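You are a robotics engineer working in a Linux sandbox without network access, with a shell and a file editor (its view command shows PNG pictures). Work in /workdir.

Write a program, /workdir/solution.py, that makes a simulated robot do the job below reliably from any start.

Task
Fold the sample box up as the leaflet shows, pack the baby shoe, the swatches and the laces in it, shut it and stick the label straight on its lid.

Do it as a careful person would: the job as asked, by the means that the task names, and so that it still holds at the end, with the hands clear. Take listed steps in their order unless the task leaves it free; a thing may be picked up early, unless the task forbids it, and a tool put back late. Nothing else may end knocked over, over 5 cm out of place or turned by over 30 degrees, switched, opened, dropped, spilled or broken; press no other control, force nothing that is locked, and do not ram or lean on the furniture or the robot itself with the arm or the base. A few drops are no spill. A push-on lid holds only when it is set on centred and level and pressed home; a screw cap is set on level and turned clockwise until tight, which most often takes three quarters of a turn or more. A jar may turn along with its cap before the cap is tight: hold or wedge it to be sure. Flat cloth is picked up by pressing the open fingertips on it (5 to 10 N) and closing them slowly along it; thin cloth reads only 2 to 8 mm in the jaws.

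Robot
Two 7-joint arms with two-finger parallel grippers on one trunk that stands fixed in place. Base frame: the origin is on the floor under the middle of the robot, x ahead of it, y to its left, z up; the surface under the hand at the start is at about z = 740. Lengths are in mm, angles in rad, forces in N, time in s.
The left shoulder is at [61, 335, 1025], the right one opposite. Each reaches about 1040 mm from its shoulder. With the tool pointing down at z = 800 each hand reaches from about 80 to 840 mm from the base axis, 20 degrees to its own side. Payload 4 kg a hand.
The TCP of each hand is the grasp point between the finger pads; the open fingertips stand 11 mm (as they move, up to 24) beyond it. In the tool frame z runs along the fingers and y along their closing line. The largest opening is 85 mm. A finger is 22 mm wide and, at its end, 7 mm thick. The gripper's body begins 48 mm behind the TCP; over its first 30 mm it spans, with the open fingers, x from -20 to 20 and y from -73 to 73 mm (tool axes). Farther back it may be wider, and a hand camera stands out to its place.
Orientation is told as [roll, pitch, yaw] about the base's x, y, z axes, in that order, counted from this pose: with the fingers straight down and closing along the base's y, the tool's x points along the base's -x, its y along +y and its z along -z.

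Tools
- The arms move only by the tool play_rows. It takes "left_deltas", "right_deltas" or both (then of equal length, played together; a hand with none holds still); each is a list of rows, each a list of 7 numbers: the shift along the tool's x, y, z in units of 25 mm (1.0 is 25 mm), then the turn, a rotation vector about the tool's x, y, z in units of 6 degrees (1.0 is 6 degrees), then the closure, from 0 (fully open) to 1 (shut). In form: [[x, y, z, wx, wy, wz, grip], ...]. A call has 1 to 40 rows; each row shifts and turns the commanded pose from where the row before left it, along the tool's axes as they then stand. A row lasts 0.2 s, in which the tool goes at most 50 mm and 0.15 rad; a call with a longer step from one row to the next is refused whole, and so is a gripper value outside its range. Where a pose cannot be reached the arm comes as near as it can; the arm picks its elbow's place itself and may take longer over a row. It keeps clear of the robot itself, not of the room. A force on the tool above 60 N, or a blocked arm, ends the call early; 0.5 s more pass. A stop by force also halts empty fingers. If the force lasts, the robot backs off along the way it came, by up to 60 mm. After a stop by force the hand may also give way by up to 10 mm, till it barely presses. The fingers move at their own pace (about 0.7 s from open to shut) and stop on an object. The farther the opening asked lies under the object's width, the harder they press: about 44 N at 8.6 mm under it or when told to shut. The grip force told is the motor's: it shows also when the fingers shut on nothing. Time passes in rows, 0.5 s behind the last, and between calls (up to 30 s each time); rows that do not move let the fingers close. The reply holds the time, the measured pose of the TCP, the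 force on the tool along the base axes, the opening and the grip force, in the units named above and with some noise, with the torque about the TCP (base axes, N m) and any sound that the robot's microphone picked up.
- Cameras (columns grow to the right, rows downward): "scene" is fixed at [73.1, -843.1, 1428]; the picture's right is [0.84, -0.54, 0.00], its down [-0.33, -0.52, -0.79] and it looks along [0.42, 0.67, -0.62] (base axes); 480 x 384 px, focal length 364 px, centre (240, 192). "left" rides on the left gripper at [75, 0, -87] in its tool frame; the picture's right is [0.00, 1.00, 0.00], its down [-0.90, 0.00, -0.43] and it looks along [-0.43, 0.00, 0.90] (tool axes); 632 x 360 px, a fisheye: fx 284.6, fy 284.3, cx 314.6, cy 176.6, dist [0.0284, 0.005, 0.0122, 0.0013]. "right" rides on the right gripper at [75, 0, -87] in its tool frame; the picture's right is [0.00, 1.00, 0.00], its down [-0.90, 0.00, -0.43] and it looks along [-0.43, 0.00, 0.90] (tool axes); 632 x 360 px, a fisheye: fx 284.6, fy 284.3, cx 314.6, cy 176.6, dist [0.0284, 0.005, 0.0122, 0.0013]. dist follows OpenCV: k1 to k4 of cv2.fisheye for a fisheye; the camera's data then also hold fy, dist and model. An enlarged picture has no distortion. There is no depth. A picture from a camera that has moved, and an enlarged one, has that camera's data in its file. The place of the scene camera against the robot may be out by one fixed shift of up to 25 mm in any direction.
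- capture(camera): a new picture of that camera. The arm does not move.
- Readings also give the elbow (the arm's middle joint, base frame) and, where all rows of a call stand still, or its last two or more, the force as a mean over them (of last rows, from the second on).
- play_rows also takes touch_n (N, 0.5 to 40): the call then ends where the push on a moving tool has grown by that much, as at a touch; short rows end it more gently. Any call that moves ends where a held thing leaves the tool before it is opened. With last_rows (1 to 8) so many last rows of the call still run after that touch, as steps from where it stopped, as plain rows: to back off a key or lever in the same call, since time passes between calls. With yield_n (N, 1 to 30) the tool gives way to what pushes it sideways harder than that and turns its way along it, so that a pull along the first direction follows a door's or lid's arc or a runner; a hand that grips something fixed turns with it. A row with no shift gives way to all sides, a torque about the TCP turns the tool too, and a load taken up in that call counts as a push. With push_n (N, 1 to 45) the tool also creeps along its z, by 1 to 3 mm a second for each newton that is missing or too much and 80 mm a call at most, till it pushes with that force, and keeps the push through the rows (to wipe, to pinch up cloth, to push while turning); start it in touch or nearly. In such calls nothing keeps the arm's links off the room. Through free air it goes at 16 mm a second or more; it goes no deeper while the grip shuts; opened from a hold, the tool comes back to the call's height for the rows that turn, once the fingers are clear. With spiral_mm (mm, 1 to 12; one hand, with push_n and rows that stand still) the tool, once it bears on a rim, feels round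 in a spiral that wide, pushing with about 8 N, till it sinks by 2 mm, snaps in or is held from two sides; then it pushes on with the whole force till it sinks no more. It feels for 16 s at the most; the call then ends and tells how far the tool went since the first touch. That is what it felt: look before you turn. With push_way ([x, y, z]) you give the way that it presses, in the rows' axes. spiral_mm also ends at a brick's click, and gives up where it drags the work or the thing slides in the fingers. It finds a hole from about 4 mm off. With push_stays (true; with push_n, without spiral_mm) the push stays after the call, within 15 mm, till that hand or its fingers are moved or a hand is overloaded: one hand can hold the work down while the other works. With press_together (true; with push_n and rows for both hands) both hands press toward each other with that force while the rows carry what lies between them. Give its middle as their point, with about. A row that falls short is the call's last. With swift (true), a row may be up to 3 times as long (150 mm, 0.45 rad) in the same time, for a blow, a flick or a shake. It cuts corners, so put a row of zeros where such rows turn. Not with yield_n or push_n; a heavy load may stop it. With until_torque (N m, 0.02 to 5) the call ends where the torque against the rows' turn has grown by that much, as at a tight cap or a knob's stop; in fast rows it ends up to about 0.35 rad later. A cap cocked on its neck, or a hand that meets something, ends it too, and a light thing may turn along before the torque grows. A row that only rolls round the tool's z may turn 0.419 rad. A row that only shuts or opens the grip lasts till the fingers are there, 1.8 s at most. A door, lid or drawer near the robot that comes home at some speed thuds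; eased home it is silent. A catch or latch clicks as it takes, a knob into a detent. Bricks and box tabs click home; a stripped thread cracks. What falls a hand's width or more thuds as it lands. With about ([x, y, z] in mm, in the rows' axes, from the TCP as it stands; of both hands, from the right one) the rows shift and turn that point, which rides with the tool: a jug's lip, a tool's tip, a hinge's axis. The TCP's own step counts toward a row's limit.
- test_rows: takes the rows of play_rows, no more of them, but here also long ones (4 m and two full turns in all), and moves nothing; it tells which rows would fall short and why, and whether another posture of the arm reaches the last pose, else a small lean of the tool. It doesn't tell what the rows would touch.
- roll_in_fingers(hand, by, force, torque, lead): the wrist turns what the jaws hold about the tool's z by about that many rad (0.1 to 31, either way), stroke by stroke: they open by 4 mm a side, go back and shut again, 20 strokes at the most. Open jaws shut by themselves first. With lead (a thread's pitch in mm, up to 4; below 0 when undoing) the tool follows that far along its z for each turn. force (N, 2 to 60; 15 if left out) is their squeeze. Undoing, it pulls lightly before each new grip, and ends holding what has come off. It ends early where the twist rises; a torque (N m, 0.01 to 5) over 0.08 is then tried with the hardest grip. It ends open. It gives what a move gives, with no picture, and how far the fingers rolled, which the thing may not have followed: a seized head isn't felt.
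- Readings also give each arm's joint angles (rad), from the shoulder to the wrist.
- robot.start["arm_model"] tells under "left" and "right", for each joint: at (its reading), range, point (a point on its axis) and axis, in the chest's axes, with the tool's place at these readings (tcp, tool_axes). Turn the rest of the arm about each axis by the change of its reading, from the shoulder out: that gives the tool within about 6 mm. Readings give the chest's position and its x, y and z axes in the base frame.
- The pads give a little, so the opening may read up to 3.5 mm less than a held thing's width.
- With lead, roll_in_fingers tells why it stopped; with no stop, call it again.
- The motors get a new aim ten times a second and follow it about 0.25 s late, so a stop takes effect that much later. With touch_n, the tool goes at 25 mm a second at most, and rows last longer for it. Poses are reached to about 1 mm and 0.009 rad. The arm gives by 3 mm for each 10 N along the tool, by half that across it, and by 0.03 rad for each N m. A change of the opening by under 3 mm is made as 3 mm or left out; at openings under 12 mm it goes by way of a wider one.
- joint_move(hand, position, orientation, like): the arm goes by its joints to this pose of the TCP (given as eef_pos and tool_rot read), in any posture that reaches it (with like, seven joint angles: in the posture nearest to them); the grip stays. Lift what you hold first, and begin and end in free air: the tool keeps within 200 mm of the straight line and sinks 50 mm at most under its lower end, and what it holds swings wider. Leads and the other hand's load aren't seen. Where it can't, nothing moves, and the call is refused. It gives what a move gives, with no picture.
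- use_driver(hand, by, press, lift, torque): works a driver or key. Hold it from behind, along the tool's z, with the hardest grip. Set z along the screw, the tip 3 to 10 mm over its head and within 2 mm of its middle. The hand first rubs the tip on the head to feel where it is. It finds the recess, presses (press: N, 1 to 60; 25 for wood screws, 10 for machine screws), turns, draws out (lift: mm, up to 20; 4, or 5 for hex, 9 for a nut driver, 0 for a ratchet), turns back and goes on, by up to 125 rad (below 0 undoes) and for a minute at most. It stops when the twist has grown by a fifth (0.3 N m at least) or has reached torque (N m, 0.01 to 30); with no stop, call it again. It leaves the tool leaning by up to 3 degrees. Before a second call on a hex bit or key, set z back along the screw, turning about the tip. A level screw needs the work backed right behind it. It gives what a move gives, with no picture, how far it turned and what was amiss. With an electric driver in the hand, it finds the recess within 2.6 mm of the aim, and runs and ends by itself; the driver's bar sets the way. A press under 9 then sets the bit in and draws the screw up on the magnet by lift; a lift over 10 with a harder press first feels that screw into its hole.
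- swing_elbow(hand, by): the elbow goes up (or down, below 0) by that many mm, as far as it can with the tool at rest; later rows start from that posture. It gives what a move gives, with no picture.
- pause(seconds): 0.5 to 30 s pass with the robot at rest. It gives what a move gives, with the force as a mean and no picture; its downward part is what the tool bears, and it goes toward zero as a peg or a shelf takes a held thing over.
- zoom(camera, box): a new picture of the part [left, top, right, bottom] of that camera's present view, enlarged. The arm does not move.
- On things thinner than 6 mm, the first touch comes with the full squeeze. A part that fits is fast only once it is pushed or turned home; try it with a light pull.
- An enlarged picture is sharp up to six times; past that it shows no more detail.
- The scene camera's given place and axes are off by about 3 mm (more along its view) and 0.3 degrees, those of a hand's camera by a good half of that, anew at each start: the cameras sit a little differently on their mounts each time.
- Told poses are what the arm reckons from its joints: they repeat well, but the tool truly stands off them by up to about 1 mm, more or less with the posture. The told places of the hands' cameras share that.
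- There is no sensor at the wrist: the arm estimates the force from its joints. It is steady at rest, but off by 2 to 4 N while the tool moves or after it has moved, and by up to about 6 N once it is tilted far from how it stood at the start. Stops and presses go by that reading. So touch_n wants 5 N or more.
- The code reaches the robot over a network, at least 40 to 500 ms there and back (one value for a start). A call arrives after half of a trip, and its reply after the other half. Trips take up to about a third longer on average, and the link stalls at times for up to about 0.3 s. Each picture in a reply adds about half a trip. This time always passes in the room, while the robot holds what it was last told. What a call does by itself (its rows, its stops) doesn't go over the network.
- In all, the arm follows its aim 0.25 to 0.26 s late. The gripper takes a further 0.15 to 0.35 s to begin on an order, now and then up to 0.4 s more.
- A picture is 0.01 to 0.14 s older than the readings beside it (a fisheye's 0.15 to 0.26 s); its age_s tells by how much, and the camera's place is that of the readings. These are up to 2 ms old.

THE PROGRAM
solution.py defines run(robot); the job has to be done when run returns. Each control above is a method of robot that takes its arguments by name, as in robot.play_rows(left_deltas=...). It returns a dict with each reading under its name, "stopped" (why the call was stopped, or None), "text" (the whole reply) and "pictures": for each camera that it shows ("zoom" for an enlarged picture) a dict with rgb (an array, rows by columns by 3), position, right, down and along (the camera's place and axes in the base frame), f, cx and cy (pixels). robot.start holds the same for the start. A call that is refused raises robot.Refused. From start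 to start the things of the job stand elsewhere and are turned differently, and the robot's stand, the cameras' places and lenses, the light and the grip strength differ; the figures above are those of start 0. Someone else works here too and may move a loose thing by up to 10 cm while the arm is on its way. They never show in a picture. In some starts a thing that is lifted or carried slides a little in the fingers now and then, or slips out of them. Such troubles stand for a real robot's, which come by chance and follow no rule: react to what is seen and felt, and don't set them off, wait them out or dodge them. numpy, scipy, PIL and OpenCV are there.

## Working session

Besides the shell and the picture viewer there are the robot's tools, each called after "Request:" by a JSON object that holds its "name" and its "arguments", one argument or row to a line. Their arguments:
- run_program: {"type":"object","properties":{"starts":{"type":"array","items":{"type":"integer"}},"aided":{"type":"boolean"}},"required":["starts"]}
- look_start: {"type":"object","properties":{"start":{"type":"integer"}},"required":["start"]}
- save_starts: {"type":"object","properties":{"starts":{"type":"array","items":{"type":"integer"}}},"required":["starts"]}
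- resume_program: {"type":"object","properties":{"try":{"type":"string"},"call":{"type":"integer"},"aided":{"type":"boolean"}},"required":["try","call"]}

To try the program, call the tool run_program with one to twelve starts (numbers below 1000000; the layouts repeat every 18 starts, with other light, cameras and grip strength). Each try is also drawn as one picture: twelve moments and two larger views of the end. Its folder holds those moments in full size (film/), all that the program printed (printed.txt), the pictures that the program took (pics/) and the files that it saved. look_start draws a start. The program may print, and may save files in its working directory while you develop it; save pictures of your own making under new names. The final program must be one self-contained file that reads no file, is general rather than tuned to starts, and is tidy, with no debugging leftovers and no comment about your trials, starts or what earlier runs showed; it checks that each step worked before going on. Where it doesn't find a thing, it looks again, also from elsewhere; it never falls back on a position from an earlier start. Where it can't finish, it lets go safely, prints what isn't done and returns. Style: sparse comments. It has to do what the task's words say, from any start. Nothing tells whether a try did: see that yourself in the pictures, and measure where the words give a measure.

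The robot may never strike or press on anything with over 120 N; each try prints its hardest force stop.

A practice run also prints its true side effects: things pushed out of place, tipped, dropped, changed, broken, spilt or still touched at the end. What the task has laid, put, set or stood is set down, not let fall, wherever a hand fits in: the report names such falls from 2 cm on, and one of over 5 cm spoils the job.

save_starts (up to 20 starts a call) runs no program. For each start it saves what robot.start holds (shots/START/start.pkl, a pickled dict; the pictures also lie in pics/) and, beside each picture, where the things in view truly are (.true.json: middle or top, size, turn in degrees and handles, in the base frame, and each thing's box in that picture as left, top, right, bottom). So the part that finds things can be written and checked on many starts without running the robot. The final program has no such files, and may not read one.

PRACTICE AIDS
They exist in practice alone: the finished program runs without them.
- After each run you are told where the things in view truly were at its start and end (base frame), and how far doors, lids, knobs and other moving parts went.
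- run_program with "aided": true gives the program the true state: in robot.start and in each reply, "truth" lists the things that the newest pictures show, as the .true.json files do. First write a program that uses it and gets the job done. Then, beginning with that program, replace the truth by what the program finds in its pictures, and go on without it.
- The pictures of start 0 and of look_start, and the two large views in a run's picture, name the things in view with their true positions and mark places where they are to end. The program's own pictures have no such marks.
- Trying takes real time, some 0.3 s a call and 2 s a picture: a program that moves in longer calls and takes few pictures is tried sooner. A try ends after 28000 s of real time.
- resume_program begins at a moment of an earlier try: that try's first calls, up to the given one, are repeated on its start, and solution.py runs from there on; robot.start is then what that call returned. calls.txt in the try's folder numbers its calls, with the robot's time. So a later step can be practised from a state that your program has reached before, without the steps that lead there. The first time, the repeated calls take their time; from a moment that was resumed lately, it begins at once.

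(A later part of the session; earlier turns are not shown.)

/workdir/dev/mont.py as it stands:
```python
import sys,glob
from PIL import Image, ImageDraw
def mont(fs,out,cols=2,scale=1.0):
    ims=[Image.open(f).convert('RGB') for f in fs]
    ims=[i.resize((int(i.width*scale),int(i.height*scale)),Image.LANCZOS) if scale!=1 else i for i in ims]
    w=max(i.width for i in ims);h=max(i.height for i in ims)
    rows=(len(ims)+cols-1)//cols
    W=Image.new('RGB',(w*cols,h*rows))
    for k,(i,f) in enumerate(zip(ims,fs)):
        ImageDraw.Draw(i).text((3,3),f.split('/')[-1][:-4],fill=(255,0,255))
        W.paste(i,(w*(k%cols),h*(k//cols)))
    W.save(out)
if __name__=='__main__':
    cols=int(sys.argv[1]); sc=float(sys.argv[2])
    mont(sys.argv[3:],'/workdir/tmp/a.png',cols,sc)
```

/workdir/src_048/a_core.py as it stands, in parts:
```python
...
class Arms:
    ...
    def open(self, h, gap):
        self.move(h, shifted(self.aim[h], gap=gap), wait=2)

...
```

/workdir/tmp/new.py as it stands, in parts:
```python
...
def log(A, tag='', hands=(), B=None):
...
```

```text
truly, parts that move: sample box left inner wall turns from 90 (shut) to 0 (open) degrees: 0 at the start, 0 to 135.3 on the way, 93.5 at the end; sample box left back ear turns from 90 (shut) to 0 (open) degrees: 0 at the start, 0 to 171 on the way, 89.6 at the end; sample box left wall top turns from 90 (shut) to 0 (open) degrees: 0 at the start, 0 to 87.5 on the way, 85.9 at the end; sample box left lid wing turns from 90 (shut) to 0 (open) degrees: 0 at the start, -1.4 to 172 on the way, 103.2 at the end; sample box left outer wall turns from 90 (shut) to 0 (open) degrees: 0 at the start, -0.1 to 90.4 on the way, 89.6 at the end; sample box right inner wall turns from 90 (shut) to 0 (open) degrees: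 0 at the start, 0 to 131.4 on the way, 101.1 at the end; sample box right back ear turns from 90 (shut) to 0 (open) degrees: 0 at the start, -2.2 to 172 on the way, 89.6 at the end; sample box right wall top turns from 90 (shut) to 0 (open) degrees: 0 at the start, 0 to 80.1 on the way, 78.2 at the end

start 207: the program ran to its end; ended at 651 s after 304 calls; force stops 0; side effects: none; picture: runs/049_start207/film.png
truly, at the start (base frame, mm): sample box middle [373.0, 96.0, 741.0], turned -96.0 degrees; baby shoe middle [266.0, -158.0, 762.0], turned 166.0 degrees; sample box inside top [377.0, 95.0, 743.0], turned -96.0 degrees; swatches middle [583.0, -207.0, 748.0], turned -103.0 degrees; laces middle [298.0, 326.0, 749.0], turned 101.0 degrees; label middle [454.0, 423.0, 815.0], turned -95.0 degrees; sample box right lid wing middle [557.0, -31.0, 741.0], turned to 0.0 degrees (shut 90.0, open 0.0); sample box right back ear middle [458.0, -32.0, 741.0], turned to 0.0 degrees (shut 90.0, open 0.0); label feeder middle [491.0, 420.0, 777.0], turned -95.0 degrees; sample box lid middle [567.0, 76.0, 741.0], turned to -0.0 degrees (shut 90.0, open 0.0); sample box right wall top middle [357.0, -68.0, 741.0], turned to 0.0 degrees (shut 90.0, open 0.0); sample box right inner wall middle [353.0, -105.0, 741.0], turned to 0.0 degrees (shut 90.0, open 0.0); sample box right outer wall middle [361.0, -31.0, 741.0], turned to 0.0 degrees (shut 90.0, open 0.0); sample box back wall middle [471.0, 86.0, 741.0], turned to 0.0 degrees (shut 90.0, open 0.0); sample box left inner wall middle [394.0, 296.0, 741.0], turned to 0.0 degrees (shut 90.0, open 0.0); sample box left wall top middle [390.0, 260.0, 741.0], turned to 0.0 degrees (shut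 90.0, open 0.0)
truly, at the end (base frame, mm): label middle [464.0, 39.0, 809.0], turned -89.0 degrees; label feeder middle [491.0, 420.0, 777.0], turned -95.0 degrees; football boot middle [433.0, -358.0, 775.0], turned 90.0 degrees; sample box left wall top middle [459.0, 152.0, 810.0], turned to 82.0 degrees (shut 90.0, open 0.0); sample box left outer wall middle [459.0, 155.0, 776.0], turned to 89.6 degrees (shut 90.0, open 0.0); leaflet middle [742.0, -278.0, 873.0], turned -91.0 degrees; sample box left inner wall middle [459.0, 148.0, 777.0], turned to 97.4 degrees (shut 90.0, open 0.0); sample box left lid wing middle [460.0, 138.0, 782.0], turned to 103.2 degrees (shut 90.0, open 0.0); shoe jack middle [475.0, -599.0, 793.0], turned 180.0 degrees; sample box lid middle [461.0, 62.0, 807.0], turned to 91.1 degrees (shut 90.0, open 0.0); sample box back wall middle [524.0, 63.0, 776.0], turned to 91.0 degrees (shut 90.0, open 0.0); sample box right wall top middle [462.0, -28.0, 810.0], turned to 79.1 degrees (shut 90.0, open 0.0); sample box tuck flap middle [399.0, 61.0, 774.0], turned to 88.5 degrees (shut 90.0, open 0.0); sample box front wall middle [396.0, 61.0, 775.0], turned to 89.4 degrees (shut 90.0, open 0.0); sample box right outer wall middle [462.0, -32.0, 776.0], turned to 89.7 degrees (shut 90.0, open 0.0)
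truly, parts that move: sample box right lid wing turns from 90 (shut) to 0 (open) degrees: 0 at the start, -1.4 to 172 on the way, 101.7 at the end; sample box right back ear turns from 90 (shut) to 0 (open) degrees: 0 at the start, 0 to 172 on the way, 89.6 at the end; sample box lid turns from 90 (shut) to 0 (open) degrees: -0 at the start, -47.7 to 91.1 on the way, 91.1 at the end; sample box right wall top turns from 90 (shut) to 0 (open) degrees: 0 at the start, 0 to 81.5 on the way, 79.1 at the end; sample box right inner wall turns from 90 (shut) to 0 (open) degrees: 0 at the start, 0 to 136.1 on the way, 100.2 at the end; sample box right outer wall turns from 90 (shut) to 0 (open) degrees: 0 at the start, -1.9 to 90.4 on the way, 89.7 at the end; sample box back wall turns from 90 (shut) to 0 (open) degrees: 0 at the start, -1.5 to 132.3 on the way, 91 at the end; sample box left inner wall turns from 90 (shut) to 0 (open) degrees: 0 at the start, 0 to 135.1 on the way, 97.4 at the end

start 209: the program ran to its end; ended at 130 s after 58 calls; force stops 0; side effects: none; picture: runs/049_start209/film.png
truly, at the start (base frame, mm): sample box middle [408.0, -93.0, 741.0], turned -79.0 degrees; baby shoe middle [317.0, -336.0, 762.0], turned -110.0 degrees; sample box inside top [412.0, -92.0, 743.0], turned -79.0 degrees; swatches middle [517.0, -373.0, 748.0], turned -156.0 degrees; laces middle [287.0, 176.0, 749.0], turned -23.0 degrees; label middle [417.0, 296.0, 815.0], turned -69.0 degrees; leaflet middle [720.0, -412.0, 873.0], turned -91.0 degrees; football boot middle [433.0, -508.0, 775.0], turned 90.0 degrees; sample box right inner wall middle [446.0, -291.0, 741.0], turned to 0.0 degrees (shut 90.0, open 0.0); sample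 box right wall top middle [439.0, -255.0, 741.0], turned to 0.0 degrees (shut 90.0, open 0.0); sample box right back ear middle [525.0, -191.0, 741.0], turned to 0.0 degrees (shut 90.0, open 0.0); sample box right outer wall middle [432.0, -218.0, 741.0], turned to 0.0 degrees (shut 90.0, open 0.0); sample box left inner wall middle [370.0, 105.0, 741.0], turned to 0.0 degrees (shut 90.0, open 0.0); sample box left wall top middle [377.0, 69.0, 741.0], turned to 0.0 degrees (shut 90.0, open 0.0); sample box left back ear middle [481.0, 42.0, 741.0], turned to 0.0 degrees (shut 90.0, open 0.0); sample box left outer wall middle [384.0, 32.0, 741.0], turned to 0.0 degrees (shut 90.0, open 0.0)
truly, at the end (base frame, mm): sample box middle [408.0, -93.0, 741.0], turned -79.0 degrees; baby shoe middle [317.0, -336.0, 762.0], turned -110.0 degrees; sample box inside top [412.0, -92.0, 743.0], turned -79.0 degrees; swatches middle [517.0, -373.0, 748.0], turned -156.0 degrees; laces middle [287.0, 176.0, 749.0], turned -23.0 degrees; label middle [417.0, 296.0, 815.0], turned -69.0 degrees; sample box left front ear middle [291.0, 5.0, 741.0], turned to -0.0 degrees (shut 90.0, open 0.0); sample box front wall middle [312.0, -111.0, 741.0], turned to 0.0 degrees (shut 90.0, open 0.0); sample box back wall middle [504.0, -75.0, 741.0], turned to -0.0 degrees (shut 90.0, open 0.0); sample box left outer wall middle [384.0, 32.0, 741.0], turned to 0.0 degrees (shut 90.0, open 0.0); sample box right outer wall middle [432.0, -218.0, 741.0], turned to 0.0 degrees (shut 90.0, open 0.0); sample box left back ear middle [481.0, 42.0, 741.0], turned to 0.0 degrees (shut 90.0, open 0.0); sample box right front ear middle [335.0, -228.0, 741.0], turned to -0.0 degrees (shut 90.0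, open 0.0); sample box left wall top middle [377.0, 69.0, 741.0], turned to 0.0 degrees (shut 90.0, open 0.0); sample box right back ear middle [525.0, -191.0, 741.0], turned to 0.0 degrees (shut 90.0, open 0.0); sample box right wall top middle [439.0, -255.0, 741.0], turned to 0.0 degrees (shut 90.0, open 0.0)
truly, parts that move: sample box right inner wall turns from 90 (shut) to 0 (open) degrees: 0 at the start, 0 to 0 on the way, 0 at the end; sample box right wall top turns from 90 (shut) to 0 (open) degrees: 0 at the start, 0 to 0 on the way, 0 at the end; sample box right back ear turns from 90 (shut) to 0 (open) degrees: 0 at the start, 0 to 0 on the way, 0 at the end; sample box right outer wall turns from 90 (shut) to 0 (open) degrees: 0 at the start, 0 to 0 on the way, 0 at the end; sample box left inner wall turns from 90 (shut) to 0 (open) degrees: 0 at the start, 0 to 0 on the way, 0 at the end; sample box left wall top turns from 90 (shut) to 0 (open) degrees: 0 at the start, 0 to 0 on the way, 0 at the end; sample box left back ear turns from 90 (shut) to 0 (open) degrees: 0 at the start, 0 to 0 on the way, 0 at the end; sample box left outer wall turns from 90 (shut) to 0 (open) degrees: 0 at the start, 0 to 0 on the way, 0 at the end
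Stopped: the front and the back wall do not come up. Not done: folding the box, packing the baby shoe, packing the swatches, packing the laces, shutting the box, labelling it.

start 211: the program ran to its end; ended at 624 s after 290 calls; force stops 0; side effects: none; picture: runs/049_start211/film.png
truly, at the start (base frame, mm): sample box middle [376.0, -65.0, 741.0], turned -94.0 degrees; baby shoe middle [333.0, -393.0, 762.0], turned 62.0 degrees; sample box inside top [380.0, -65.0, 743.0], turned -94.0 degrees; swatches middle [458.0, -433.0, 748.0], turned 109.0 degrees; laces middle [290.0, 190.0, 749.0], turned 91.0 degrees; label middle [482.0, 255.0, 815.0], turned -123.0 degrees; label feeder middle [513.0, 234.0, 777.0], turned -123.0 degrees; sample box left wall top middle [388.0, 99.0, 741.0], turned to 0.0 degrees (shut 90.0, open 0.0); sample box left back ear middle [481.0, 46.0, 741.0], turned to 0.0 degrees (shut 90.0, open 0.0); sample box left inner wall middle [391.0, 136.0, 741.0], turned to 0.0 degrees (shut 90.0, open 0.0); sample box left outer wall middle [385.0, 62.0, 741.0], turned to 0.0 degrees (shut 90.0, open 0.0); sample box right inner wall middle [361.0, -266.0, 741.0], turned to 0.0 degrees (shut 90.0, open 0.0); sample box right wall top middle [363.0, -229.0, 741.0], turned to 0.0 degrees (shut 90.0, open 0.0); sample box right back ear middle [463.0, -191.0, 741.0], turned to 0.0 degrees (shut 90.0, open 0.0); sample box right outer wall middle [366.0, -192.0, 741.0], turned to 0.0 degrees (shut 90.0, open 0.0); sample box left lid wing middle [579.0, 27.0, 741.0], turned to 0.0 degrees (shut 90.0, open 0.0)
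truly, at the end (base frame, mm): sample box inside top [467.0, -85.0, 743.0], turned -92.0 degrees; label middle [467.0, -109.0, 809.0], turned -92.0 degrees; label feeder middle [513.0, 234.0, 777.0], turned -123.0 degrees; sample box right wall top middle [459.0, -175.0, 810.0], turned to 80.5 degrees (shut 90.0, open 0.0); sample box right outer wall middle [459.0, -179.0, 776.0], turned to 89.7 degrees (shut 90.0, open 0.0); sample box right lid wing middle [460.0, -162.0, 782.0], turned to 101.9 degrees (shut 90.0, open 0.0); leaflet middle [739.0, -459.0, 873.0], turned -90.0 degrees; sample box lid middle [463.0, -85.0, 807.0], turned to 91.1 degrees (shut 90.0, open 0.0); football boot middle [433.0, -558.0, 775.0], turned 90.0 degrees; sample box back wall middle [526.0, -87.0, 776.0], turned to 91.0 degrees (shut 90.0, open 0.0); sample box tuck flap middle [401.0, -83.0, 774.0], turned to 88.5 degrees (shut 90.0, open 0.0); sample box front wall middle [398.0, -83.0, 775.0], turned to 89.4 degrees (shut 90.0, open 0.0); sample box left wall top middle [466.0, 5.0, 810.0], turned to 79.5 degrees (shut 90.0, open 0.0); sample box left lid wing middle [466.0, -9.0, 782.0], turned to 103.2 degrees (shut 90.0, open 0.0); sample box left outer wall middle [466.0, 8.0, 776.0], turned to 89.7 degrees (shut 90.0, open 0.0); sample box left inner wall middle [466.0, 1.0, 777.0], turned to 99.7 degrees (shut 90.0, open 0.0)
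truly, parts that move: sample box left wall top turns from 90 (shut) to 0 (open) degrees: 0 at the start, 0 to 80.1 on the way, 79.5 at the end; sample box left back ear turns from 90 (shut) to 0 (open) degrees: 0 at the start, 0 to 172 on the way, 89.6 at the end; sample box left inner wall turns from 90 (shut) to 0 (open) degrees: 0 at the start, 0 to 136.1 on the way, 99.7 at the end; sample box left outer wall turns from 90 (shut) to 0 (open) degrees: 0 at the start, -0.1 to 90.4 on the way, 89.7 at the end; sample box right inner wall turns from 90 (shut) to 0 (open) degrees: 0 at the start, 0 to 131.5 on the way, 98.8 at the end; sample box right wall top turns from 90 (shut) to 0 (open) degrees: 0 at the start, -0.2 to 82.5 on the way, 80.5 at the end; sample box right back ear turns from 90 (shut) to 0 (open) degrees: 0 at the start, 0 to 172 on the way, 89.6 at the end; sample box right outer wall turns from 90 (shut) to 0 (open) degrees: 0 at the start, -1.9 to 90.4 on the way, 89.7 at the end

start 212: the program ran to its end; ended at 652 s after 331 calls; force stops 0; side effects: none; picture: runs/049_start212/film.png
truly, at the start (base frame, mm): sample box middle [499.0, 31.0, 741.0], turned -87.0 degrees; baby shoe middle [430.0, -272.0, 762.0], turned 92.0 degrees; sample box inside top [503.0, 31.0, 743.0], turned -87.0 degrees; swatches middle [657.0, -300.0, 748.0], turned 6.0 degrees; laces middle [415.0, 345.0, 749.0], turned -164.0 degrees; label middle [535.0, 404.0, 815.0], turned -80.0 degrees; sample box right wall top middle [509.0, -134.0, 741.0], turned to 0.0 degrees (shut 90.0, open 0.0); sample box right outer wall middle [506.0, -97.0, 741.0], turned to 0.0 degrees (shut 90.0, open 0.0); sample box right inner wall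 middle [511.0, -171.0, 741.0], turned to 0.0 degrees (shut 90.0, open 0.0); sample box right back ear middle [602.0, -82.0, 741.0], turned to 0.0 degrees (shut 90.0, open 0.0); sample box left inner wall middle [487.0, 232.0, 741.0], turned to 0.0 degrees (shut 90.0, open 0.0); sample box right front ear middle [409.0, -94.0, 741.0], turned to -0.0 degrees (shut 90.0, open 0.0); sample box left wall top middle [489.0, 195.0, 741.0], turned to 0.0 degrees (shut 90.0, open 0.0); sample box left outer wall middle [491.0, 158.0, 741.0], turned to 0.0 degrees (shut 90.0, open 0.0); label feeder middle [571.0, 410.0, 777.0], turned -80.0 degrees; sample box back wall middle [597.0, 36.0, 741.0], turned to -0.0 degrees (shut 90.0, open 0.0)
truly, at the end (base frame, mm): label middle [505.0, 19.0, 809.0], turned -89.0 degrees; label feeder middle [571.0, 410.0, 777.0], turned -80.0 degrees; football boot middle [533.0, -408.0, 775.0], turned 90.0 degrees; sample box left wall top middle [496.0, 134.0, 810.0], turned to 82.4 degrees (shut 90.0, open 0.0); sample box left outer wall middle [496.0, 137.0, 776.0], turned to 89.6 degrees (shut 90.0, open 0.0); sample box left inner wall middle [496.0, 130.0, 777.0], turned to 97.0 degrees (shut 90.0, open 0.0); sample box left lid wing middle [497.0, 120.0, 782.0], turned to 103.2 degrees (shut 90.0, open 0.0); sample box right wall top middle [500.0, -47.0, 810.0], turned to 78.4 degrees (shut 90.0, open 0.0); sample box lid middle [499.0, 44.0, 807.0], turned to 91.1 degrees (shut 90.0, open 0.0); sample box right outer wall middle [500.0, -50.0, 776.0], turned to 89.7 degrees (shut 90.0, open 0.0); sample box right inner wall middle [500.0, -43.0, 777.0], turned to 100.9 degrees (shut 90.0, open 0.0); leaflet middle [839.0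, -325.0, 873.0], turned -90.0 degrees; sample box back wall middle [562.0, 45.0, 776.0], turned to 91.0 degrees (shut 90.0, open 0.0); shoe jack middle [575.0, -649.0, 793.0], turned -180.0 degrees; sample box front wall middle [434.0, 42.0, 775.0], turned to 89.3 degrees (shut 90.0, open 0.0)
truly, parts that move: sample box right wall top turns from 90 (shut) to 0 (open) degrees: 0 at the start, -0.4 to 80.9 on the way, 78.4 at the end; sample box right outer wall turns from 90 (shut) to 0 (open) degrees: 0 at the start, -2 to 90.4 on the way, 89.7 at the end; sample box right inner wall turns from 90 (shut) to 0 (open) degrees: 0 at the start, 0 to 129.8 on the way, 100.9 at the end; sample box right back ear turns from 90 (shut) to 0 (open) degrees: 0 at the start, 0 to 172 on the way, 89.6 at the end; sample box left inner wall turns from 90 (shut) to 0 (open) degrees: 0 at the start, 0 to 134.6 on the way, 97 at the end; sample box right front ear turns from 90 (shut) to 0 (open) degrees: -0 at the start, -10.7 to 168.8 on the way, 89.6 at the end; sample box left wall top turns from 90 (shut) to 0 (open) degrees: 0 at the start, 0 to 82.9 on the way, 82.4 at the end; sample box left outer wall turns from 90 (shut) to 0 (open) degrees: 0 at the start, -0.1 to 90.4 on the way, 89.6 at the end

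start 213: the program ran to its end; ended at 626 s after 302 calls; force stops 0; side effects: none; picture: runs/049_start213/film.png
truly, at the start (base frame, mm): sample box middle [467.0, 13.0, 741.0], turned -80.0 degrees; baby shoe middle [415.0, -290.0, 762.0], turned -107.0 degrees; sample box inside top [471.0, 13.0, 743.0], turned -80.0 degrees; swatches middle [553.0, -281.0, 748.0], turned 145.0 degrees; laces middle [466.0, 315.0, 749.0], turned 51.0 degrees; label middle [586.0, 327.0, 815.0], turned -86.0 degrees; sample box left inner wall middle [432.0, 211.0, 741.0], turned to 0.0 degrees (shut 90.0, open 0.0); sample box left wall top middle [438.0, 175.0, 741.0], turned to 0.0 degrees (shut 90.0, open 0.0); label feeder middle [623.0, 330.0, 777.0], turned -86.0 degrees; sample box left back ear middle [542.0, 146.0, 741.0], turned to 0.0 degrees (shut 90.0, open 0.0); sample box left outer wall middle [445.0, 138.0, 741.0], turned to 0.0 degrees (shut 90.0, open 0.0); sample box right front ear middle [392.0, -121.0, 741.0], turned to -0.0 degrees (shut 90.0, open 0.0); sample box right wall top middle [495.0, -150.0, 741.0], turned to 0.0 degrees (shut 90.0, open 0.0); sample box right outer wall middle [489.0, -113.0, 741.0], turned to 0.0 degrees (shut 90.0, open 0.0); sample box right inner wall middle [502.0, -186.0, 741.0], turned to 0.0 degrees (shut 90.0, open 0.0); sample box left lid wing middle [641.0, 152.0, 741.0], turned to 0.0 degrees (shut 90.0, open 0.0)
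truly, at the end (base frame, mm): label middle [501.0, -7.0, 809.0], turned -90.0 degrees; label feeder middle [623.0, 330.0, 777.0], turned -86.0 degrees; football boot middle [483.0, -458.0, 775.0], turned 90.0 degrees; sample box left wall top middle [495.0, 103.0, 810.0], turned to 85.5 degrees (shut 90.0, open 0.0); leaflet middle [776.0, -361.0, 873.0], turned -91.0 degrees; sample box right wall top middle [494.0, -77.0, 810.0], turned to 85.0 degrees (shut 90.0, open 0.0); sample box left outer wall middle [495.0, 106.0, 776.0], turned to 89.6 degrees (shut 90.0, open 0.0); sample box left inner wall middle [495.0, 99.0, 777.0], turned to 93.8 degrees (shut 90.0, open 0.0); sample box left lid wing middle [496.0, 89.0, 782.0], turned to 103.2 degrees (shut 90.0, open 0.0); sample box right outer wall middle [494.0, -81.0, 776.0], turned to 89.6 degrees (shut 90.0, open 0.0); sample box right inner wall middle [494.0, -73.0, 777.0], turned to 94.3 degrees (shut 90.0, open 0.0); sample box right lid wing middle [495.0, -64.0, 782.0], turned to 101.9 degrees (shut 90.0, open 0.0); sample box lid middle [495.0, 13.0, 807.0], turned to 91.1 degrees (shut 90.0, open 0.0); sample box back wall middle [558.0, 13.0, 776.0], turned to 91.0 degrees (shut 90.0, open 0.0); sample box front wall middle [430.0, 13.0, 775.0], turned to 89.4 degrees (shut 90.0, open 0.0); shoe jack middle [525.0, -699.0, 793.0], turned 180.0 degrees
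truly, parts that move: sample box left inner wall turns from 90 (shut) to 0 (open) degrees: 0 at the start, 0 to 135.5 on the way, 93.8 at the end; sample box left wall top turns from 90 (shut) to 0 (open) degrees: 0 at the start, 0 to 87.1 on the way, 85.5 at the end; sample box left back ear turns from 90 (shut) to 0 (open) degrees: 0 at the start, 0 to 171.3 on the way, 89.6 at the end; sample box left outer wall turns from 90 (shut) to 0 (open) degrees: 0 at the start, 0 to 90.4 on the way, 89.6 at the end; sample box right front ear turns from 90 (shut) to 0 (open) degrees: -0 at the start, -11.6 to 167.3 on the way, 89.6 at the end; sample box right wall top turns from 90 (shut) to 0 (open) degrees: 0 at the start, 0 to 87 on the way, 85 at the end; sample box right outer wall turns from 90 (shut) to 0 (open) degrees: 0 at the start, -2 to 90.4 on the way, 89.6 at the end; sample box right inner wall turns from 90 (shut) to 0 (open) degrees: 0 at the start, 0 to 132.7 on the way, 94.3 at the end

start 215: the program ran to its end; ended at 602 s after 298 calls; force stops 0; side effects: none; picture: runs/049_start215/film.png
truly, at the start (base frame, mm): sample box middle [431.0, -31.0, 741.0], turned -104.0 degrees; baby shoe middle [469.0, -397.0, 762.0], turned -71.0 degrees; sample box inside top [434.0, -32.0, 743.0], turned -104.0 degrees; swatches middle [608.0, -370.0, 748.0], turned 114.0 degrees; laces middle [358.0, 311.0, 749.0], turned -166.0 degrees; label middle [589.0, 220.0, 815.0], turned -106.0 degrees; label feeder middle [624.0, 210.0, 777.0], turned -106.0 degrees; sample box left back ear middle [552.0, 61.0, 741.0], turned to 0.0 degrees (shut 90.0, open 0.0); sample box right back ear middle [497.0, -170.0, 741.0], turned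 to 0.0 degrees (shut 90.0, open 0.0); sample box left wall top middle [469.0, 129.0, 741.0], turned to 0.0 degrees (shut 90.0, open 0.0); sample box left outer wall middle [461.0, 93.0, 741.0], turned to 0.0 degrees (shut 90.0, open 0.0); sample box left inner wall middle [478.0, 165.0, 741.0], turned to 0.0 degrees (shut 90.0, open 0.0); sample box right lid wing middle [595.0, -182.0, 741.0], turned to 0.0 degrees (shut 90.0, open 0.0); sample box right wall top middle [392.0, -192.0, 741.0], turned to 0.0 degrees (shut 90.0, open 0.0); sample box right inner wall middle [383.0, -227.0, 741.0], turned to 0.0 degrees (shut 90.0, open 0.0); sample box right outer wall middle [400.0, -155.0, 741.0], turned to 0.0 degrees (shut 90.0, open 0.0)
truly, at the end (base frame, mm): label middle [433.0, -80.0, 809.0], turned -95.0 degrees; sample box right wall top middle [425.0, -146.0, 810.0], turned to 79.9 degrees (shut 90.0, open 0.0); football boot middle [483.0, -508.0, 775.0], turned 90.0 degrees; label feeder middle [624.0, 210.0, 777.0], turned -106.0 degrees; sample box right outer wall middle [424.0, -149.0, 776.0], turned to 89.7 degrees (shut 90.0, open 0.0); sample box right inner wall middle [425.0, -142.0, 777.0], turned to 99.4 degrees (shut 90.0, open 0.0); sample box right lid wing middle [426.0, -133.0, 782.0], turned to 101.5 degrees (shut 90.0, open 0.0); leaflet middle [779.0, -409.0, 873.0], turned -85.0 degrees; sample box lid middle [432.0, -56.0, 807.0], turned to 91.0 degrees (shut 90.0, open 0.0); sample box back wall middle [495.0, -61.0, 776.0], turned to 91.1 degrees (shut 90.0, open 0.0); sample box left wall top middle [440.0, 34.0, 810.0], turned to 78.6 degrees (shut 90.0, open 0.0); sample box left outer wall middle [440.0, 37.0, 776.0],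 turned to 89.7 degrees (shut 90.0, open 0.0); sample box front wall middle [368.0, -51.0, 775.0], turned to 89.2 degrees (shut 90.0, open 0.0); sample box left inner wall middle [439.0, 30.0, 777.0], turned to 100.7 degrees (shut 90.0, open 0.0); sample box left lid wing middle [439.0, 20.0, 782.0], turned to 103.1 degrees (shut 90.0, open 0.0)
truly, parts that move: sample box left back ear turns from 90 (shut) to 0 (open) degrees: 0 at the start, 0 to 172 on the way, 89.6 at the end; sample box right back ear turns from 90 (shut) to 0 (open) degrees: 0 at the start, 0 to 172 on the way, 89.6 at the end; sample box left wall top turns from 90 (shut) to 0 (open) degrees: 0 at the start, 0 to 79.1 on the way, 78.6 at the end; sample box left outer wall turns from 90 (shut) to 0 (open) degrees: 0 at the start, -0.1 to 90.4 on the way, 89.7 at the end; sample box left inner wall turns from 90 (shut) to 0 (open) degrees: 0 at the start, 0 to 135.2 on the way, 100.7 at the end; sample box right lid wing turns from 90 (shut) to 0 (open) degrees: 0 at the start, -1.3 to 172 on the way, 101.5 at the end; sample box right wall top turns from 90 (shut) to 0 (open) degrees: 0 at the start, -0.4 to 81.7 on the way, 79.9 at the end; sample box right inner wall turns from 90 (shut) to 0 (open) degrees: 0 at the start, 0 to 130.8 on the way, 99.4 at the end
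```

```bash
cd /workdir; dev/sum.sh 049 2>/dev/null; cut -c1-220 runs/049_start209/log.txt
```

```text
182(2) pressed*5 set[30.0, 2.0, 21.2] clk22 out[0, 0] ajar0.00 label(1,-21,0.1) laid-0.1 
183(3) pressed*5 set[29.1, 17.1, 16.2] clk22 out[0, 0] ajar0.00 label(1,-19,0.3) laid-0.4 
185(5) pressed*6 laid*2 set[23.3, 2.3, 24.0] clk22 out[0, 0] ajar0.00 label(3,-18,0.9) laid1.3 
190(10) survey*2 push*6 pinched*2 pressed*6 gripped*4 set[24.1, 1.5, 18.5] clk22 out[0, 0] ajar0.00 Stopped: left hand out of reach, approached as far as the arm can: row 1 (row 1: joint 3, 7 at its end (1 is at the shoulder); short by 22.0 mm and 0.14 rad). Not done: labelling it.
       !! t49 stopped in row 5 (right hand): the held thing left the tool
       !! t473 heard: thud
       !! t473 stopped in row 17 (left hand): the held thing left the tool
       !! t688 left hand out of reach, : row 9 (row 9: joint 3, 7 at its end ; short by 6.0 mm and 0.035 rad)
       !! t689 left hand out of reach, : row 1 (row 1: joint 3, 7 at its end ; short by 13.0 mm and 0.07 rad)
201(3) pressed*5 set[28.8, 13.8, 15.5] clk22 out[0, 0] ajar0.00 label(1,-19,-0.7) laid-0.5 
206(8) pressed*6 set[28.5, 1.4, 16.7] clk22 out[0, 0] ajar0.00 label(3,-19,-0.6) laid-0.5 
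207(9) pressed*6 set[25.5, 13.1, 21.2] clk22 out[0, 0] ajar0.00 label(0,-21,0.1) laid-0.4 
209(11) survey*3 push*0 pinched*0 lid t*0 hem*0 pressed*0 outside*0 gripped*0 wing flat*0 tuck*0 shut*0 pinch *0 laid*0 set[] clk out[] ajar Stopped: the front and the back wall do not come up. Not done: folding the box, packing the baby shoe, packing the swatches, packing the laces, shutting the box, labelling it.
211(13) pressed*6 set[26.0, 4.5, 16.1] clk22 out[0, 0] ajar0.00 label(3,-23,-0.1) laid-0.1 
212(14) pressed*9 outside*3 set[25.8, 7.4, 17.1] clk022 out[1.0, 0, 0] ajar0.00 label(3,-23,0.4) laid0.0 
213(15) pressed*6 set[30.9, 2.2, 19.2] clk22 out[0, 0] ajar0.00 label(4,-20,0.5) laid0.7 
215(17) pressed*5 missed*1 set[26.2, 1.7, 15.1] clk22 out[0, 0] ajar0.00 label(1,-22,-0.1) laid-0.6 
   spot blank 0.90 (410.0,-95.0,12.0) T(408,-93,11)
   spot blank 0.83 (405.0,-95.0,12.0) T(408,-93,11)
   spot baby shoe 0.95 (315.0,-316.5,172.0) T(317,-336,-20)
   spot swatches 0.98 (515.2,-373.1,-68.0) T(517,-373,-66)
   spot laces 0.74 (287.3,177.6,158.0) T(287,176,-23)
   spot boot 0.92 (434.0,-497.0,2.0) T(433,-508,-180)
   spot label 0.95 (418.7,296.5,22.0) T(417,296,21)
   survey 6 228.00 (407.5,-92.9,10.8) [1.9, 0.3, 1.2, -0.1, -0.2, 0.1] [0.2, 0.6, -2.7, -0.3, 0.3, 0.0] 
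   place 0.07 470.00 -80.00 -3 12.53 309.29 639.52 
   spot blank 0.50 (345.0,-85.0,-45.0) T(408,-93,11)
   blank (354.4,-76.4,-45.3) 123 0 T(408,-93,11)
   spot blank 0.40 (355.0,-25.0,-3.0) T(408,-93,11)
   blank None 10 0 T(408,-93,11)
   spot blank 0.89 (410.0,-95.0,12.0) T(408,-93,11)
   spot blank 0.83 (405.0,-95.0,12.0) T(408,-93,11)
   spot baby shoe 0.96 (324.9,-324.3,-16.0) T(317,-336,-20)
   spot swatches 0.98 (515.3,-372.6,-66.0) T(517,-373,-66)
   spot laces 0.74 (286.9,176.7,158.0) T(287,176,-23)
   spot boot 0.91 (434.0,-497.0,2.0) T(433,-508,-180)
   spot label 0.95 (418.7,296.5,22.0) T(417,296,21)
   survey 6 228.00 (407.6,-92.9,10.8) [1.8, 0.3, 1.3, -0.1, -0.2, 0.0] [0.2, 0.5, -2.6, -0.4, 0.3, -0.0] 
   place -0.15 470.00 -70.00 -6 14.55 294.75 658.84 
   spot blank 0.50 (345.0,-85.0,-45.0) T(408,-93,11)
   blank (355.6,-76.5,-45.6) 121 0 T(408,-93,11)
   spot blank 0.40 (360.0,-30.0,-3.0) T(408,-93,11)
   blank None 11 0 T(408,-93,11)
   elbow right 120.55 -19.53 
   spot blank 0.89 (410.0,-95.0,12.0) T(408,-93,11)
   spot blank 0.83 (405.0,-95.0,12.0) T(408,-93,11)
   spot baby shoe 0.95 (324.0,-324.0,-16.0) T(317,-336,-20)
   spot swatches 1.02 (515.2,-373.1,-66.0) T(517,-373,-66)
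   spot laces 0.74 (286.9,176.7,158.0) T(287,176,-23)
   spot boot 0.92 (433.0,-497.0,2.0) T(433,-508,-180)
   spot label 0.95 (418.7,296.5,22.0) T(417,296,21)
   survey 6 228.00 (407.5,-92.9,10.8) [2.0, 0.3, 1.3, -0.1, -0.2, 0.1] [0.3, 0.5, -2.7, -0.3, 0.3, -0.0] 
   place -0.03 470.00 -70.00 -6 14.31 294.75 658.84 
   elbow left 111.15 20.94 
   spot blank 0.50 (345.0,-85.0,-45.0) T(408,-93,11)
   blank (355.1,-76.8,-45.3) 122 0 T(408,-93,11)
   spot blank 0.40 (340.0,-25.0,-9.0) T(408,-93,11)
   blank None 9 0 T(408,-93,11)
```

```bash
cd /workdir; awk '/^in tray laces/{f=1} f' runs/049_start190/log.txt | cut -c1-230 | tail -50
```

```text
   elbow left 180.26 110.12 
   elbow left 110.12 110.53 
   spot shape 0.5 0.85 (532.7,96.2,-12.2) T(530,96,-12)
box t484 box-3,-1,0/0
in tray laces 0 t484 box-3,-1,0/0
   grip [462.0, 332.7, 743.0, 80.0, 0.0, 0.0, 85.0] 0 30.03 
   grip [462.0, 332.7, 743.0, 80.0, 0.0, 0.0, 85.0] 0 30.03 
   spot laces 0.62 (539.2,343.5,98.0) T(547,344,-90)
   grip [539.2, 343.5, 743.0, 8.0, 0.0, 0.0, 85.0] 0 24.00 
   grip [539.2, 343.5, 743.0, 8.0, 0.0, 0.0, 85.0] 0 61.22 
   elbow left 163.74 73.88 
   spot laces 0.81 (546.2,345.5,90.0) T(547,344,-90)
   grip [546.2, 345.5, 743.0, 0.0, 0.0, 0.0, 85.0] 0 18.00 
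gripped t504 l[546.1 345.7 736.1] d[0 -0 0] f[2 0 -1] e136 j45,46,146 w75.9
set t512 l[-27.0 0.4 18.5] d[0 -0 -4] f[-1 1 6] e164 j51,54,126 w75.9 box-3,-1,0/0
   elbow left 155.90 105.08 
   spot shape 0.5 0.82 (532.8,96.5,-12.1) T(530,96,-12)
box t521 box-3,-1,0/0
in tray laces 943 t521 box-3,-1,0/0
upright t538 l[66.7 -40.0 206.2] d[-3 -0 -7] f[1 2 12] e151 j25,72,-117 w2.7 box-5,-3,0/0 B91 Lid-5 T4
wing flat t544 r[61.7 -61.8 162.4] d[1 -0 -1] f[-1 3 -1] e-45 j-99,71,-32 w6.3 l[65.8 -40.3 206.3] d[-2 0 -8] f[-1 2 12] e151 j25,72,-116 w3.3 box-5,-3,0/0 RW172
   spot shape 0.4 0.80 (533.2,98.5,-12.6) T(533,96,-13)
box t563 box0,-2,-0/0 Lid-10 RW102
upright t577 r[65.5 38.9 208.9] d[-1 1 -9] f[0 -0 9] e-111 j-60,75,-108 w2.7 box3,-3,-0/0 Lid-1 T1
wing flat t585 l[64.0 61.5 160.3] d[-1 0 1] f[-1 -1 -1] e183 j9,74,-85 w6.0 r[64.7 39.9 208.8] d[-1 0 -9] f[-0 0 8] e-111 j-61,75,-108 w3.3 box2,-2,1/0 LW172
tuck t595 l[20.3 63.5 147.3] d[-0 -1 0] f[-2 2 0] e246 j18,54,-64 w6.3 r[-18.3 35.1 162.9] d[3 -0 -5] f[-4 0 7] e-111 j-38,68,-35 box5,-0,2/0 Lid30 T110
lid 66 t599 l[-19.1 62.5 103.0] d[-1 -1 0] f[3 2 1] e269 j35,44,-33 w6.0 r[-59.2 34.9 86.8] d[5 0 0] f[-6 0 0] e-137 j-38,48,-37 box7,1,3/0 Lid66 T115
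left away t608 l[-20.2 157.6 158.3] d[1 -1 1] f[-3 2 -1] e250 j27,59,-32 w36.3 r[-27.6 -1.7 112.6] d[0 2 0] f[-1 -0 1] e-112 j-42,67,-28 box4,0,2/0 T104 LW103
shut t612 r[-35.8 -1.0 67.2] d[-0 1 0] f[1 -0 2] e-114 j-44,61,-26 box4,0,2/0 Lid91 T89
   spot shape 0.4 0.64 (536.8,97.4,-10.9) T(537,98,-11)
box t622 box0,1,-0/0
   elbow right 126.80 -29.84 
ajar 0.00 t634 box0,1,-0/0
   elbow left 199.95 64.58 
   spot label 0.65 (655.0,386.6,-26.0) T(657,386,-25)
pinch 45 t656 l[-38.5 38.5 74.7] d[-0 -0 0] f[-4 1 1] e128 j-24,84,35 box16,-311,14/0
peeled t660 l[-38.9 36.0 90.5] d[0 -1 1] f[-2 3 0] e152 j-19,70,44 box16,-311,14/0
up t663 l[-38.3 37.7 183.7] d[-0 0 1] f[-3 0 -1] e146 j-29,81,29 box16,-311,14/0
   spot shape 0.9 0.81 (536.4,76.0,-11.9) T(537,98,-11)
laid t673 l[-38.9 32.7 94.0] d[-0 -0 1] f[-1 2 1] e311 j-41,-48,41 box-6,21,-0/0
 !! t688 left hand out of reach, approached as far as the arm can: row 9 (row 9: joint 3, 7 at its end (1 is at the shoulder); short by 6.0 mm and 0.035 rad)
 !! t689 left hand out of reach, approached as far as the arm can: row 1 (row 1: joint 3, 7 at its end (1 is at the shoulder); short by 13.0 mm and 0.07 rad)
 !! t690 left hand out of reach, approached as far as the arm can: row 1 (row 1: joint 3, 7 at its end (1 is at the shoulder); short by 24.0 mm and 0.14 rad)
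 !! t691 left hand out of reach, approached as far as the arm can: row 1 (row 1: joint 3, 7 at its end (1 is at the shoulder); short by 24.0 mm and 0.14 rad)
 !! t692 left hand out of reach, approached as far as the arm can: row 1 (row 1: joint 3, 7 at its end (1 is at the shoulder); short by 24.0 mm and 0.14 rad)
 !! t692 left hand out of reach, approached as far as the arm can: row 1 (row 1: joint 3, 7 at its end (1 is at the shoulder); short by 23.0 mm and 0.14 rad)
 !! t693 left hand out of reach, approached as far as the arm can: row 1 (row 1: joint 3, 7 at its end (1 is at the shoulder); short by 22.0 mm and 0.14 rad)
 !! t698 left hand out of reach, approached as far as the arm can: row 3 (row 3: joint 3, 7 at its end (1 is at the shoulder); short by 18.0 mm and 0.017 rad)
 !! t698 left hand out of reach, approached as far as the arm can: row 1 (row 1: joint 3, 7 at its end (1 is at the shoulder); short by 9.0 mm and 0.017 rad)
 !! t700 left hand out of reach, approached as far as the arm can: row 1 (row 1: joint 3, 7 at its end (1 is at the shoulder); short by 7.0 mm and 0.017 rad)
```

```bash
cd /workdir; ls runs/049_start209/pics | grep png | head -30; python3 dev/mont.py 2 1.0 $(ls runs/049_start209/pics/*.png | grep -v scene | sed -n '5,10p')
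```

```text
000_left.png
000_right.png
000_scene.png
004_left.png
005_right.png
009_left.png
010_right.png
014_left.png
015_right.png
019_left.png
020_right.png
027_left.png
028_right.png
032_left.png
033_right.png
037_left.png
038_right.png
042_left.png
043_right.png
051_left.png
053_right.png
057_left.png
058_right.png
063_left.png
064_right.png
068_left.png
069_right.png
```

View /workdir/tmp/a.png

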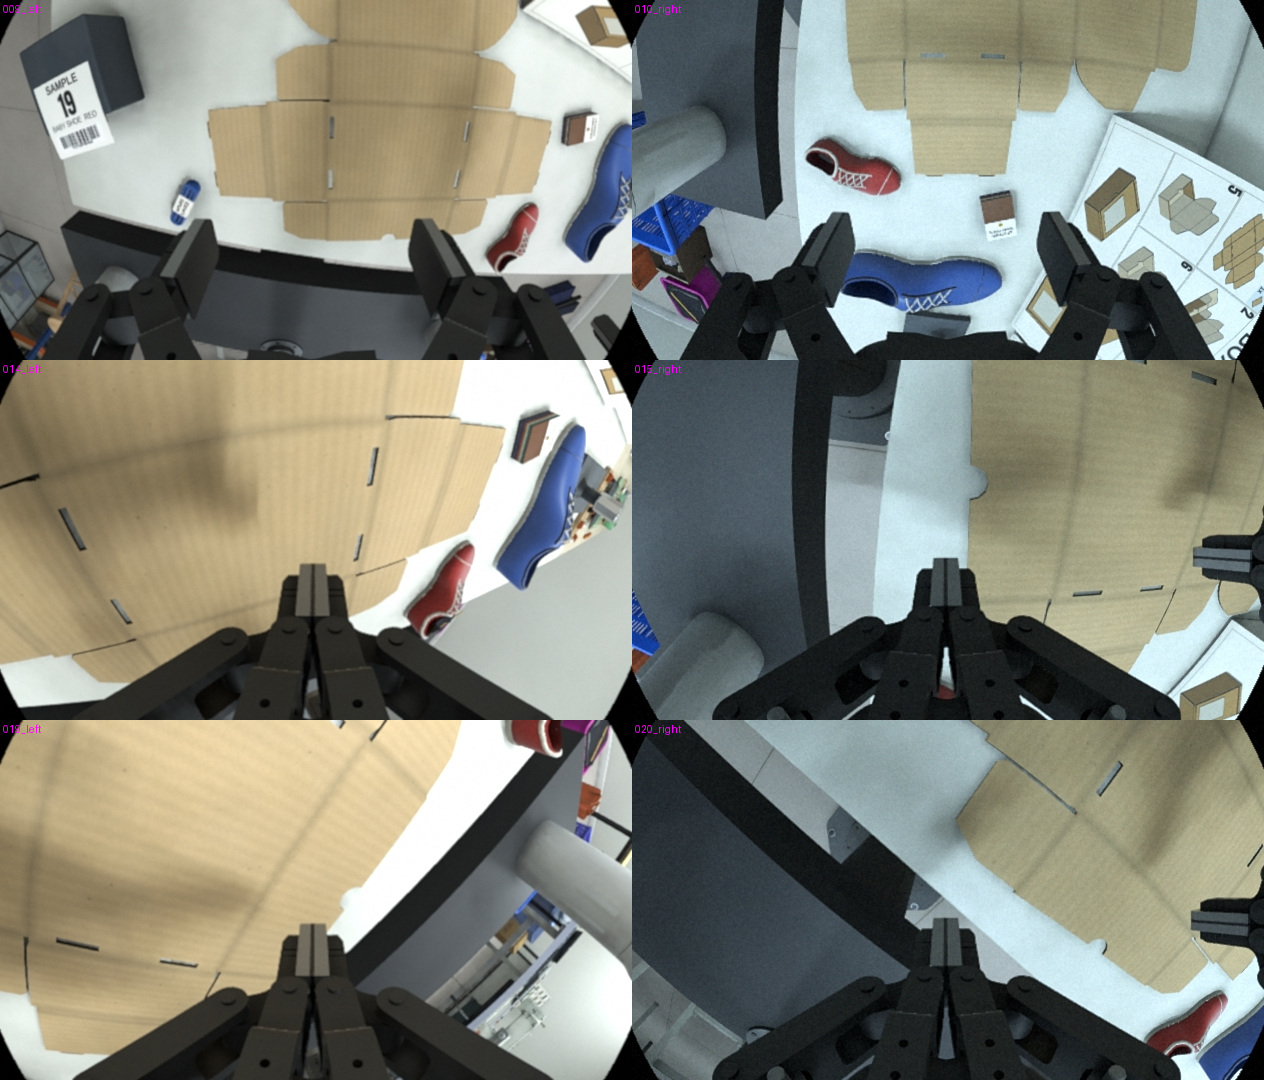

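```bash
cd /workdir; cat > dev/wb.py <<'EOF'
import glob,sys,numpy as np,cv2
from PIL import Image
for d in sorted(sum([glob.glob('/workdir/runs/%s_start*'%a) for a in sys.argv[1:]],[])):
    for cam in('left','right'):
        R=[];N=[]
        for f in sorted(glob.glob(d+'/pics/*_%s.png'%cam)):
            rgb=cv2.GaussianBlur(np.asarray(Image.open(f).convert('RGB'),np.float32),(0,0),0.6)+4
            hi,lo=rgb.max(2),rgb.min(2); grey=(hi-lo<0.22*hi)&(hi>np.percentile(hi,45))
            m=np.median(rgb[grey],0); R.append([np.log(m[0]/m[2]),np.log(m[0]/m[1]),m[1]]); N.append(f[-13:-4])
        R=np.array(R); med=np.median(R,0); dev=R[:,0]-med[0]
        print(d[-12:],cam[0],len(R),'warm %.2f rosy %.2f g %d..%d..%d'%(med[0],med[1],R[:,2].min(),med[2],R[:,2].max()),'first3',np.round(dev[:3],2),'dev %.2f..%.2f'%(dev.min(),dev.max()),[(n[:4],round(float(x),2)) for n,x in zip(N,dev) if abs(x)>0.06])
EOF
python3 dev/wb.py 048 049
```

```text
048_start180 l 11 warm 0.11 rosy 0.03 g 142..154..169 first3 [ 0.    0.01 -0.  ] dev -0.01..0.01 []
048_start180 r 20 warm 0.06 rosy -0.00 g 143..173..205 first3 [-0. -0. -0.] dev -0.00..0.01 []
048_start181 l 11 warm 0.04 rosy -0.01 g 180..194..204 first3 [-0.    0.01 -0.  ] dev -0.01..0.01 []
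048_start181 r 19 warm 0.12 rosy 0.03 g 172..204..213 first3 [-0.  0.  0.] dev -0.00..0.01 []
048_start182 l 12 warm 0.10 rosy 0.01 g 190..203..215 first3 [ 0.    0.01 -0.  ] dev -0.00..0.01 []
048_start182 r 34 warm 0.06 rosy -0.00 g 165..200..219 first3 [-0.  0. -0.] dev -0.01..0.02 []
048_start183 l 10 warm 0.11 rosy 0.01 g 199..212..228 first3 [ 0.  0. -0.] dev -0.01..0.00 []
048_start183 r 19 warm 0.02 rosy -0.05 g 137..202..228 first3 [-0.  0.  0.] dev -0.01..0.02 []
048_start184 l 11 warm 0.13 rosy 0.02 g 148..160..174 first3 [0.   0.01 0.  ] dev -0.01..0.01 []
048_start184 r 20 warm 0.14 rosy 0.03 g 136..169..194 first3 [0. 0. 0.] dev -0.00..0.02 []
048_start185 l 9 warm 0.02 rosy -0.03 g 158..178..201 first3 [0.   0.   0.01] dev -0.01..0.01 []
048_start185 r 14 warm 0.05 rosy -0.01 g 130..194..211 first3 [-0.    0.01  0.  ] dev -0.00..0.04 []
048_start186 l 11 warm 0.13 rosy 0.03 g 150..177..195 first3 [-0.01  0.   -0.01] dev -0.01..0.03 []
048_start186 r 20 warm 0.01 rosy -0.02 g 147..177..192 first3 [-0.    0.    0.01] dev -0.01..0.03 []
048_start187 l 14 warm 0.15 rosy 0.02 g 186..199..206 first3 [ 0.    0.01 -0.  ] dev -0.01..0.01 []
048_start187 r 20 warm 0.10 rosy -0.01 g 150..192..213 first3 [ 0.  0. -0.] dev -0.00..0.03 []
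048_start190 l 7 warm 0.19 rosy 0.06 g 162..176..189 first3 [-0.  0. -0.] dev -0.01..0.01 []
048_start190 r 13 warm 0.12 rosy 0.02 g 161..201..220 first3 [-0.   -0.01  0.  ] dev -0.01..0.04 []
048_start191 l 11 warm 0.04 rosy -0.01 g 199..202..225 first3 [ 0.    0.   -0.01] dev -0.01..0.01 []
048_start191 r 20 warm 0.08 rosy 0.01 g 174..212..233 first3 [ 0.  0. -0.] dev -0.01..0.01 []
048_start192 l 11 warm 0.17 rosy 0.04 g 153..158..165 first3 [ 0.    0.01 -0.01] dev -0.01..0.01 []
048_start192 r 20 warm 0.24 rosy 0.09 g 153..162..175 first3 [-0. -0. -0.] dev -0.00..0.00 []
048_start194 l 11 warm 0.11 rosy 0.04 g 158..171..197 first3 [ 0.    0.   -0.01] dev -0.01..0.00 []
048_start194 r 20 warm 0.01 rosy -0.03 g 164..178..199 first3 [0.   0.01 0.  ] dev -0.00..0.03 []
049_start182 l 11 warm 0.10 rosy 0.01 g 192..206..220 first3 [ 0.    0.01 -0.  ] dev -0.01..0.01 []
049_start182 r 20 warm 0.06 rosy -0.00 g 164..196..210 first3 [-0. -0. -0.] dev -0.00..0.02 []
049_start183 l 11 warm 0.11 rosy 0.01 g 194..205..234 first3 [ 0.  0. -0.] dev -0.01..0.00 []
049_start183 r 20 warm 0.02 rosy -0.05 g 142..210..236 first3 [-0.  0.  0.] dev -0.01..0.02 []
049_start185 l 11 warm 0.02 rosy -0.03 g 154..179..214 first3 [0.   0.   0.01] dev -0.01..0.01 []
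049_start185 r 21 warm 0.05 rosy -0.01 g 130..184..211 first3 [-0.  0.  0.] dev -0.00..0.04 []
049_start190 l 17 warm 0.19 rosy 0.06 g 149..176..192 first3 [0.   0.01 0.  ] dev -0.01..0.02 []
049_start190 r 21 warm 0.12 rosy 0.02 g 161..202..226 first3 [-0.01 -0.01 -0.  ] dev -0.01..0.04 []
049_start201 l 11 warm 0.12 rosy 0.04 g 188..207..226 first3 [ 0.  0. -0.] dev -0.00..0.00 []
049_start201 r 20 warm 0.16 rosy 0.06 g 152..188..215 first3 [ 0. -0.  0.] dev -0.00..0.01 []
049_start206 l 11 warm 0.11 rosy 0.04 g 166..184..195 first3 [ 0.    0.01 -0.  ] dev -0.00..0.01 []
049_start206 r 19 warm 0.14 rosy 0.04 g 103..175..204 first3 [-0.  0.  0.] dev -0.00..0.01 []
049_start207 l 11 warm 0.15 rosy 0.06 g 155..167..185 first3 [ 0.  0. -0.] dev -0.01..0.01 []
049_start207 r 20 warm 0.16 rosy 0.06 g 90..173..197 first3 [ 0. -0. -0.] dev -0.00..0.03 []
049_start209 l 13 warm -0.00 rosy -0.04 g 191..223..246 first3 [ 0.    0.   -0.01] dev -0.01..0.00 []
049_start209 r 13 warm -0.11 rosy -0.09 g 160..177..213 first3 [-0.04 -0.03 -0.  ] dev -0.04..0.30 [('015_', 0.27), ('020_', 0.18), ('038_', 0.27), ('043_', 0.17), ('064_', 0.3), ('069_', 0.19)]
049_start211 l 11 warm 0.05 rosy -0.01 g 153..163..176 first3 [ 0.    0.01 -0.  ] dev -0.01..0.01 []
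049_start211 r 19 warm 0.07 rosy 0.00 g 117..171..189 first3 [0. 0. 0.] dev -0.00..0.02 []
049_start212 l 11 warm 0.02 rosy -0.01 g 189..199..214 first3 [ 0.    0.01 -0.  ] dev -0.01..0.04 []
049_start212 r 21 warm -0.01 rosy -0.03 g 177..218..239 first3 [0.   0.01 0.  ] dev -0.00..0.03 []
049_start213 l 11 warm -0.01 rosy -0.02 g 163..172..188 first3 [ 0.    0.01 -0.  ] dev -0.01..0.01 []
049_start213 r 21 warm -0.00 rosy -0.01 g 147..169..195 first3 [-0.  0. -0.] dev -0.00..0.01 []
049_start215 l 11 warm 0.08 rosy -0.00 g 137..158..183 first3 [ 0.  0. -0.] dev -0.01..0.01 []
049_start215 r 23 warm 0.13 rosy 0.02 g 130..177..194 first3 [0. 0. 0.] dev -0.00..0.04 []
```

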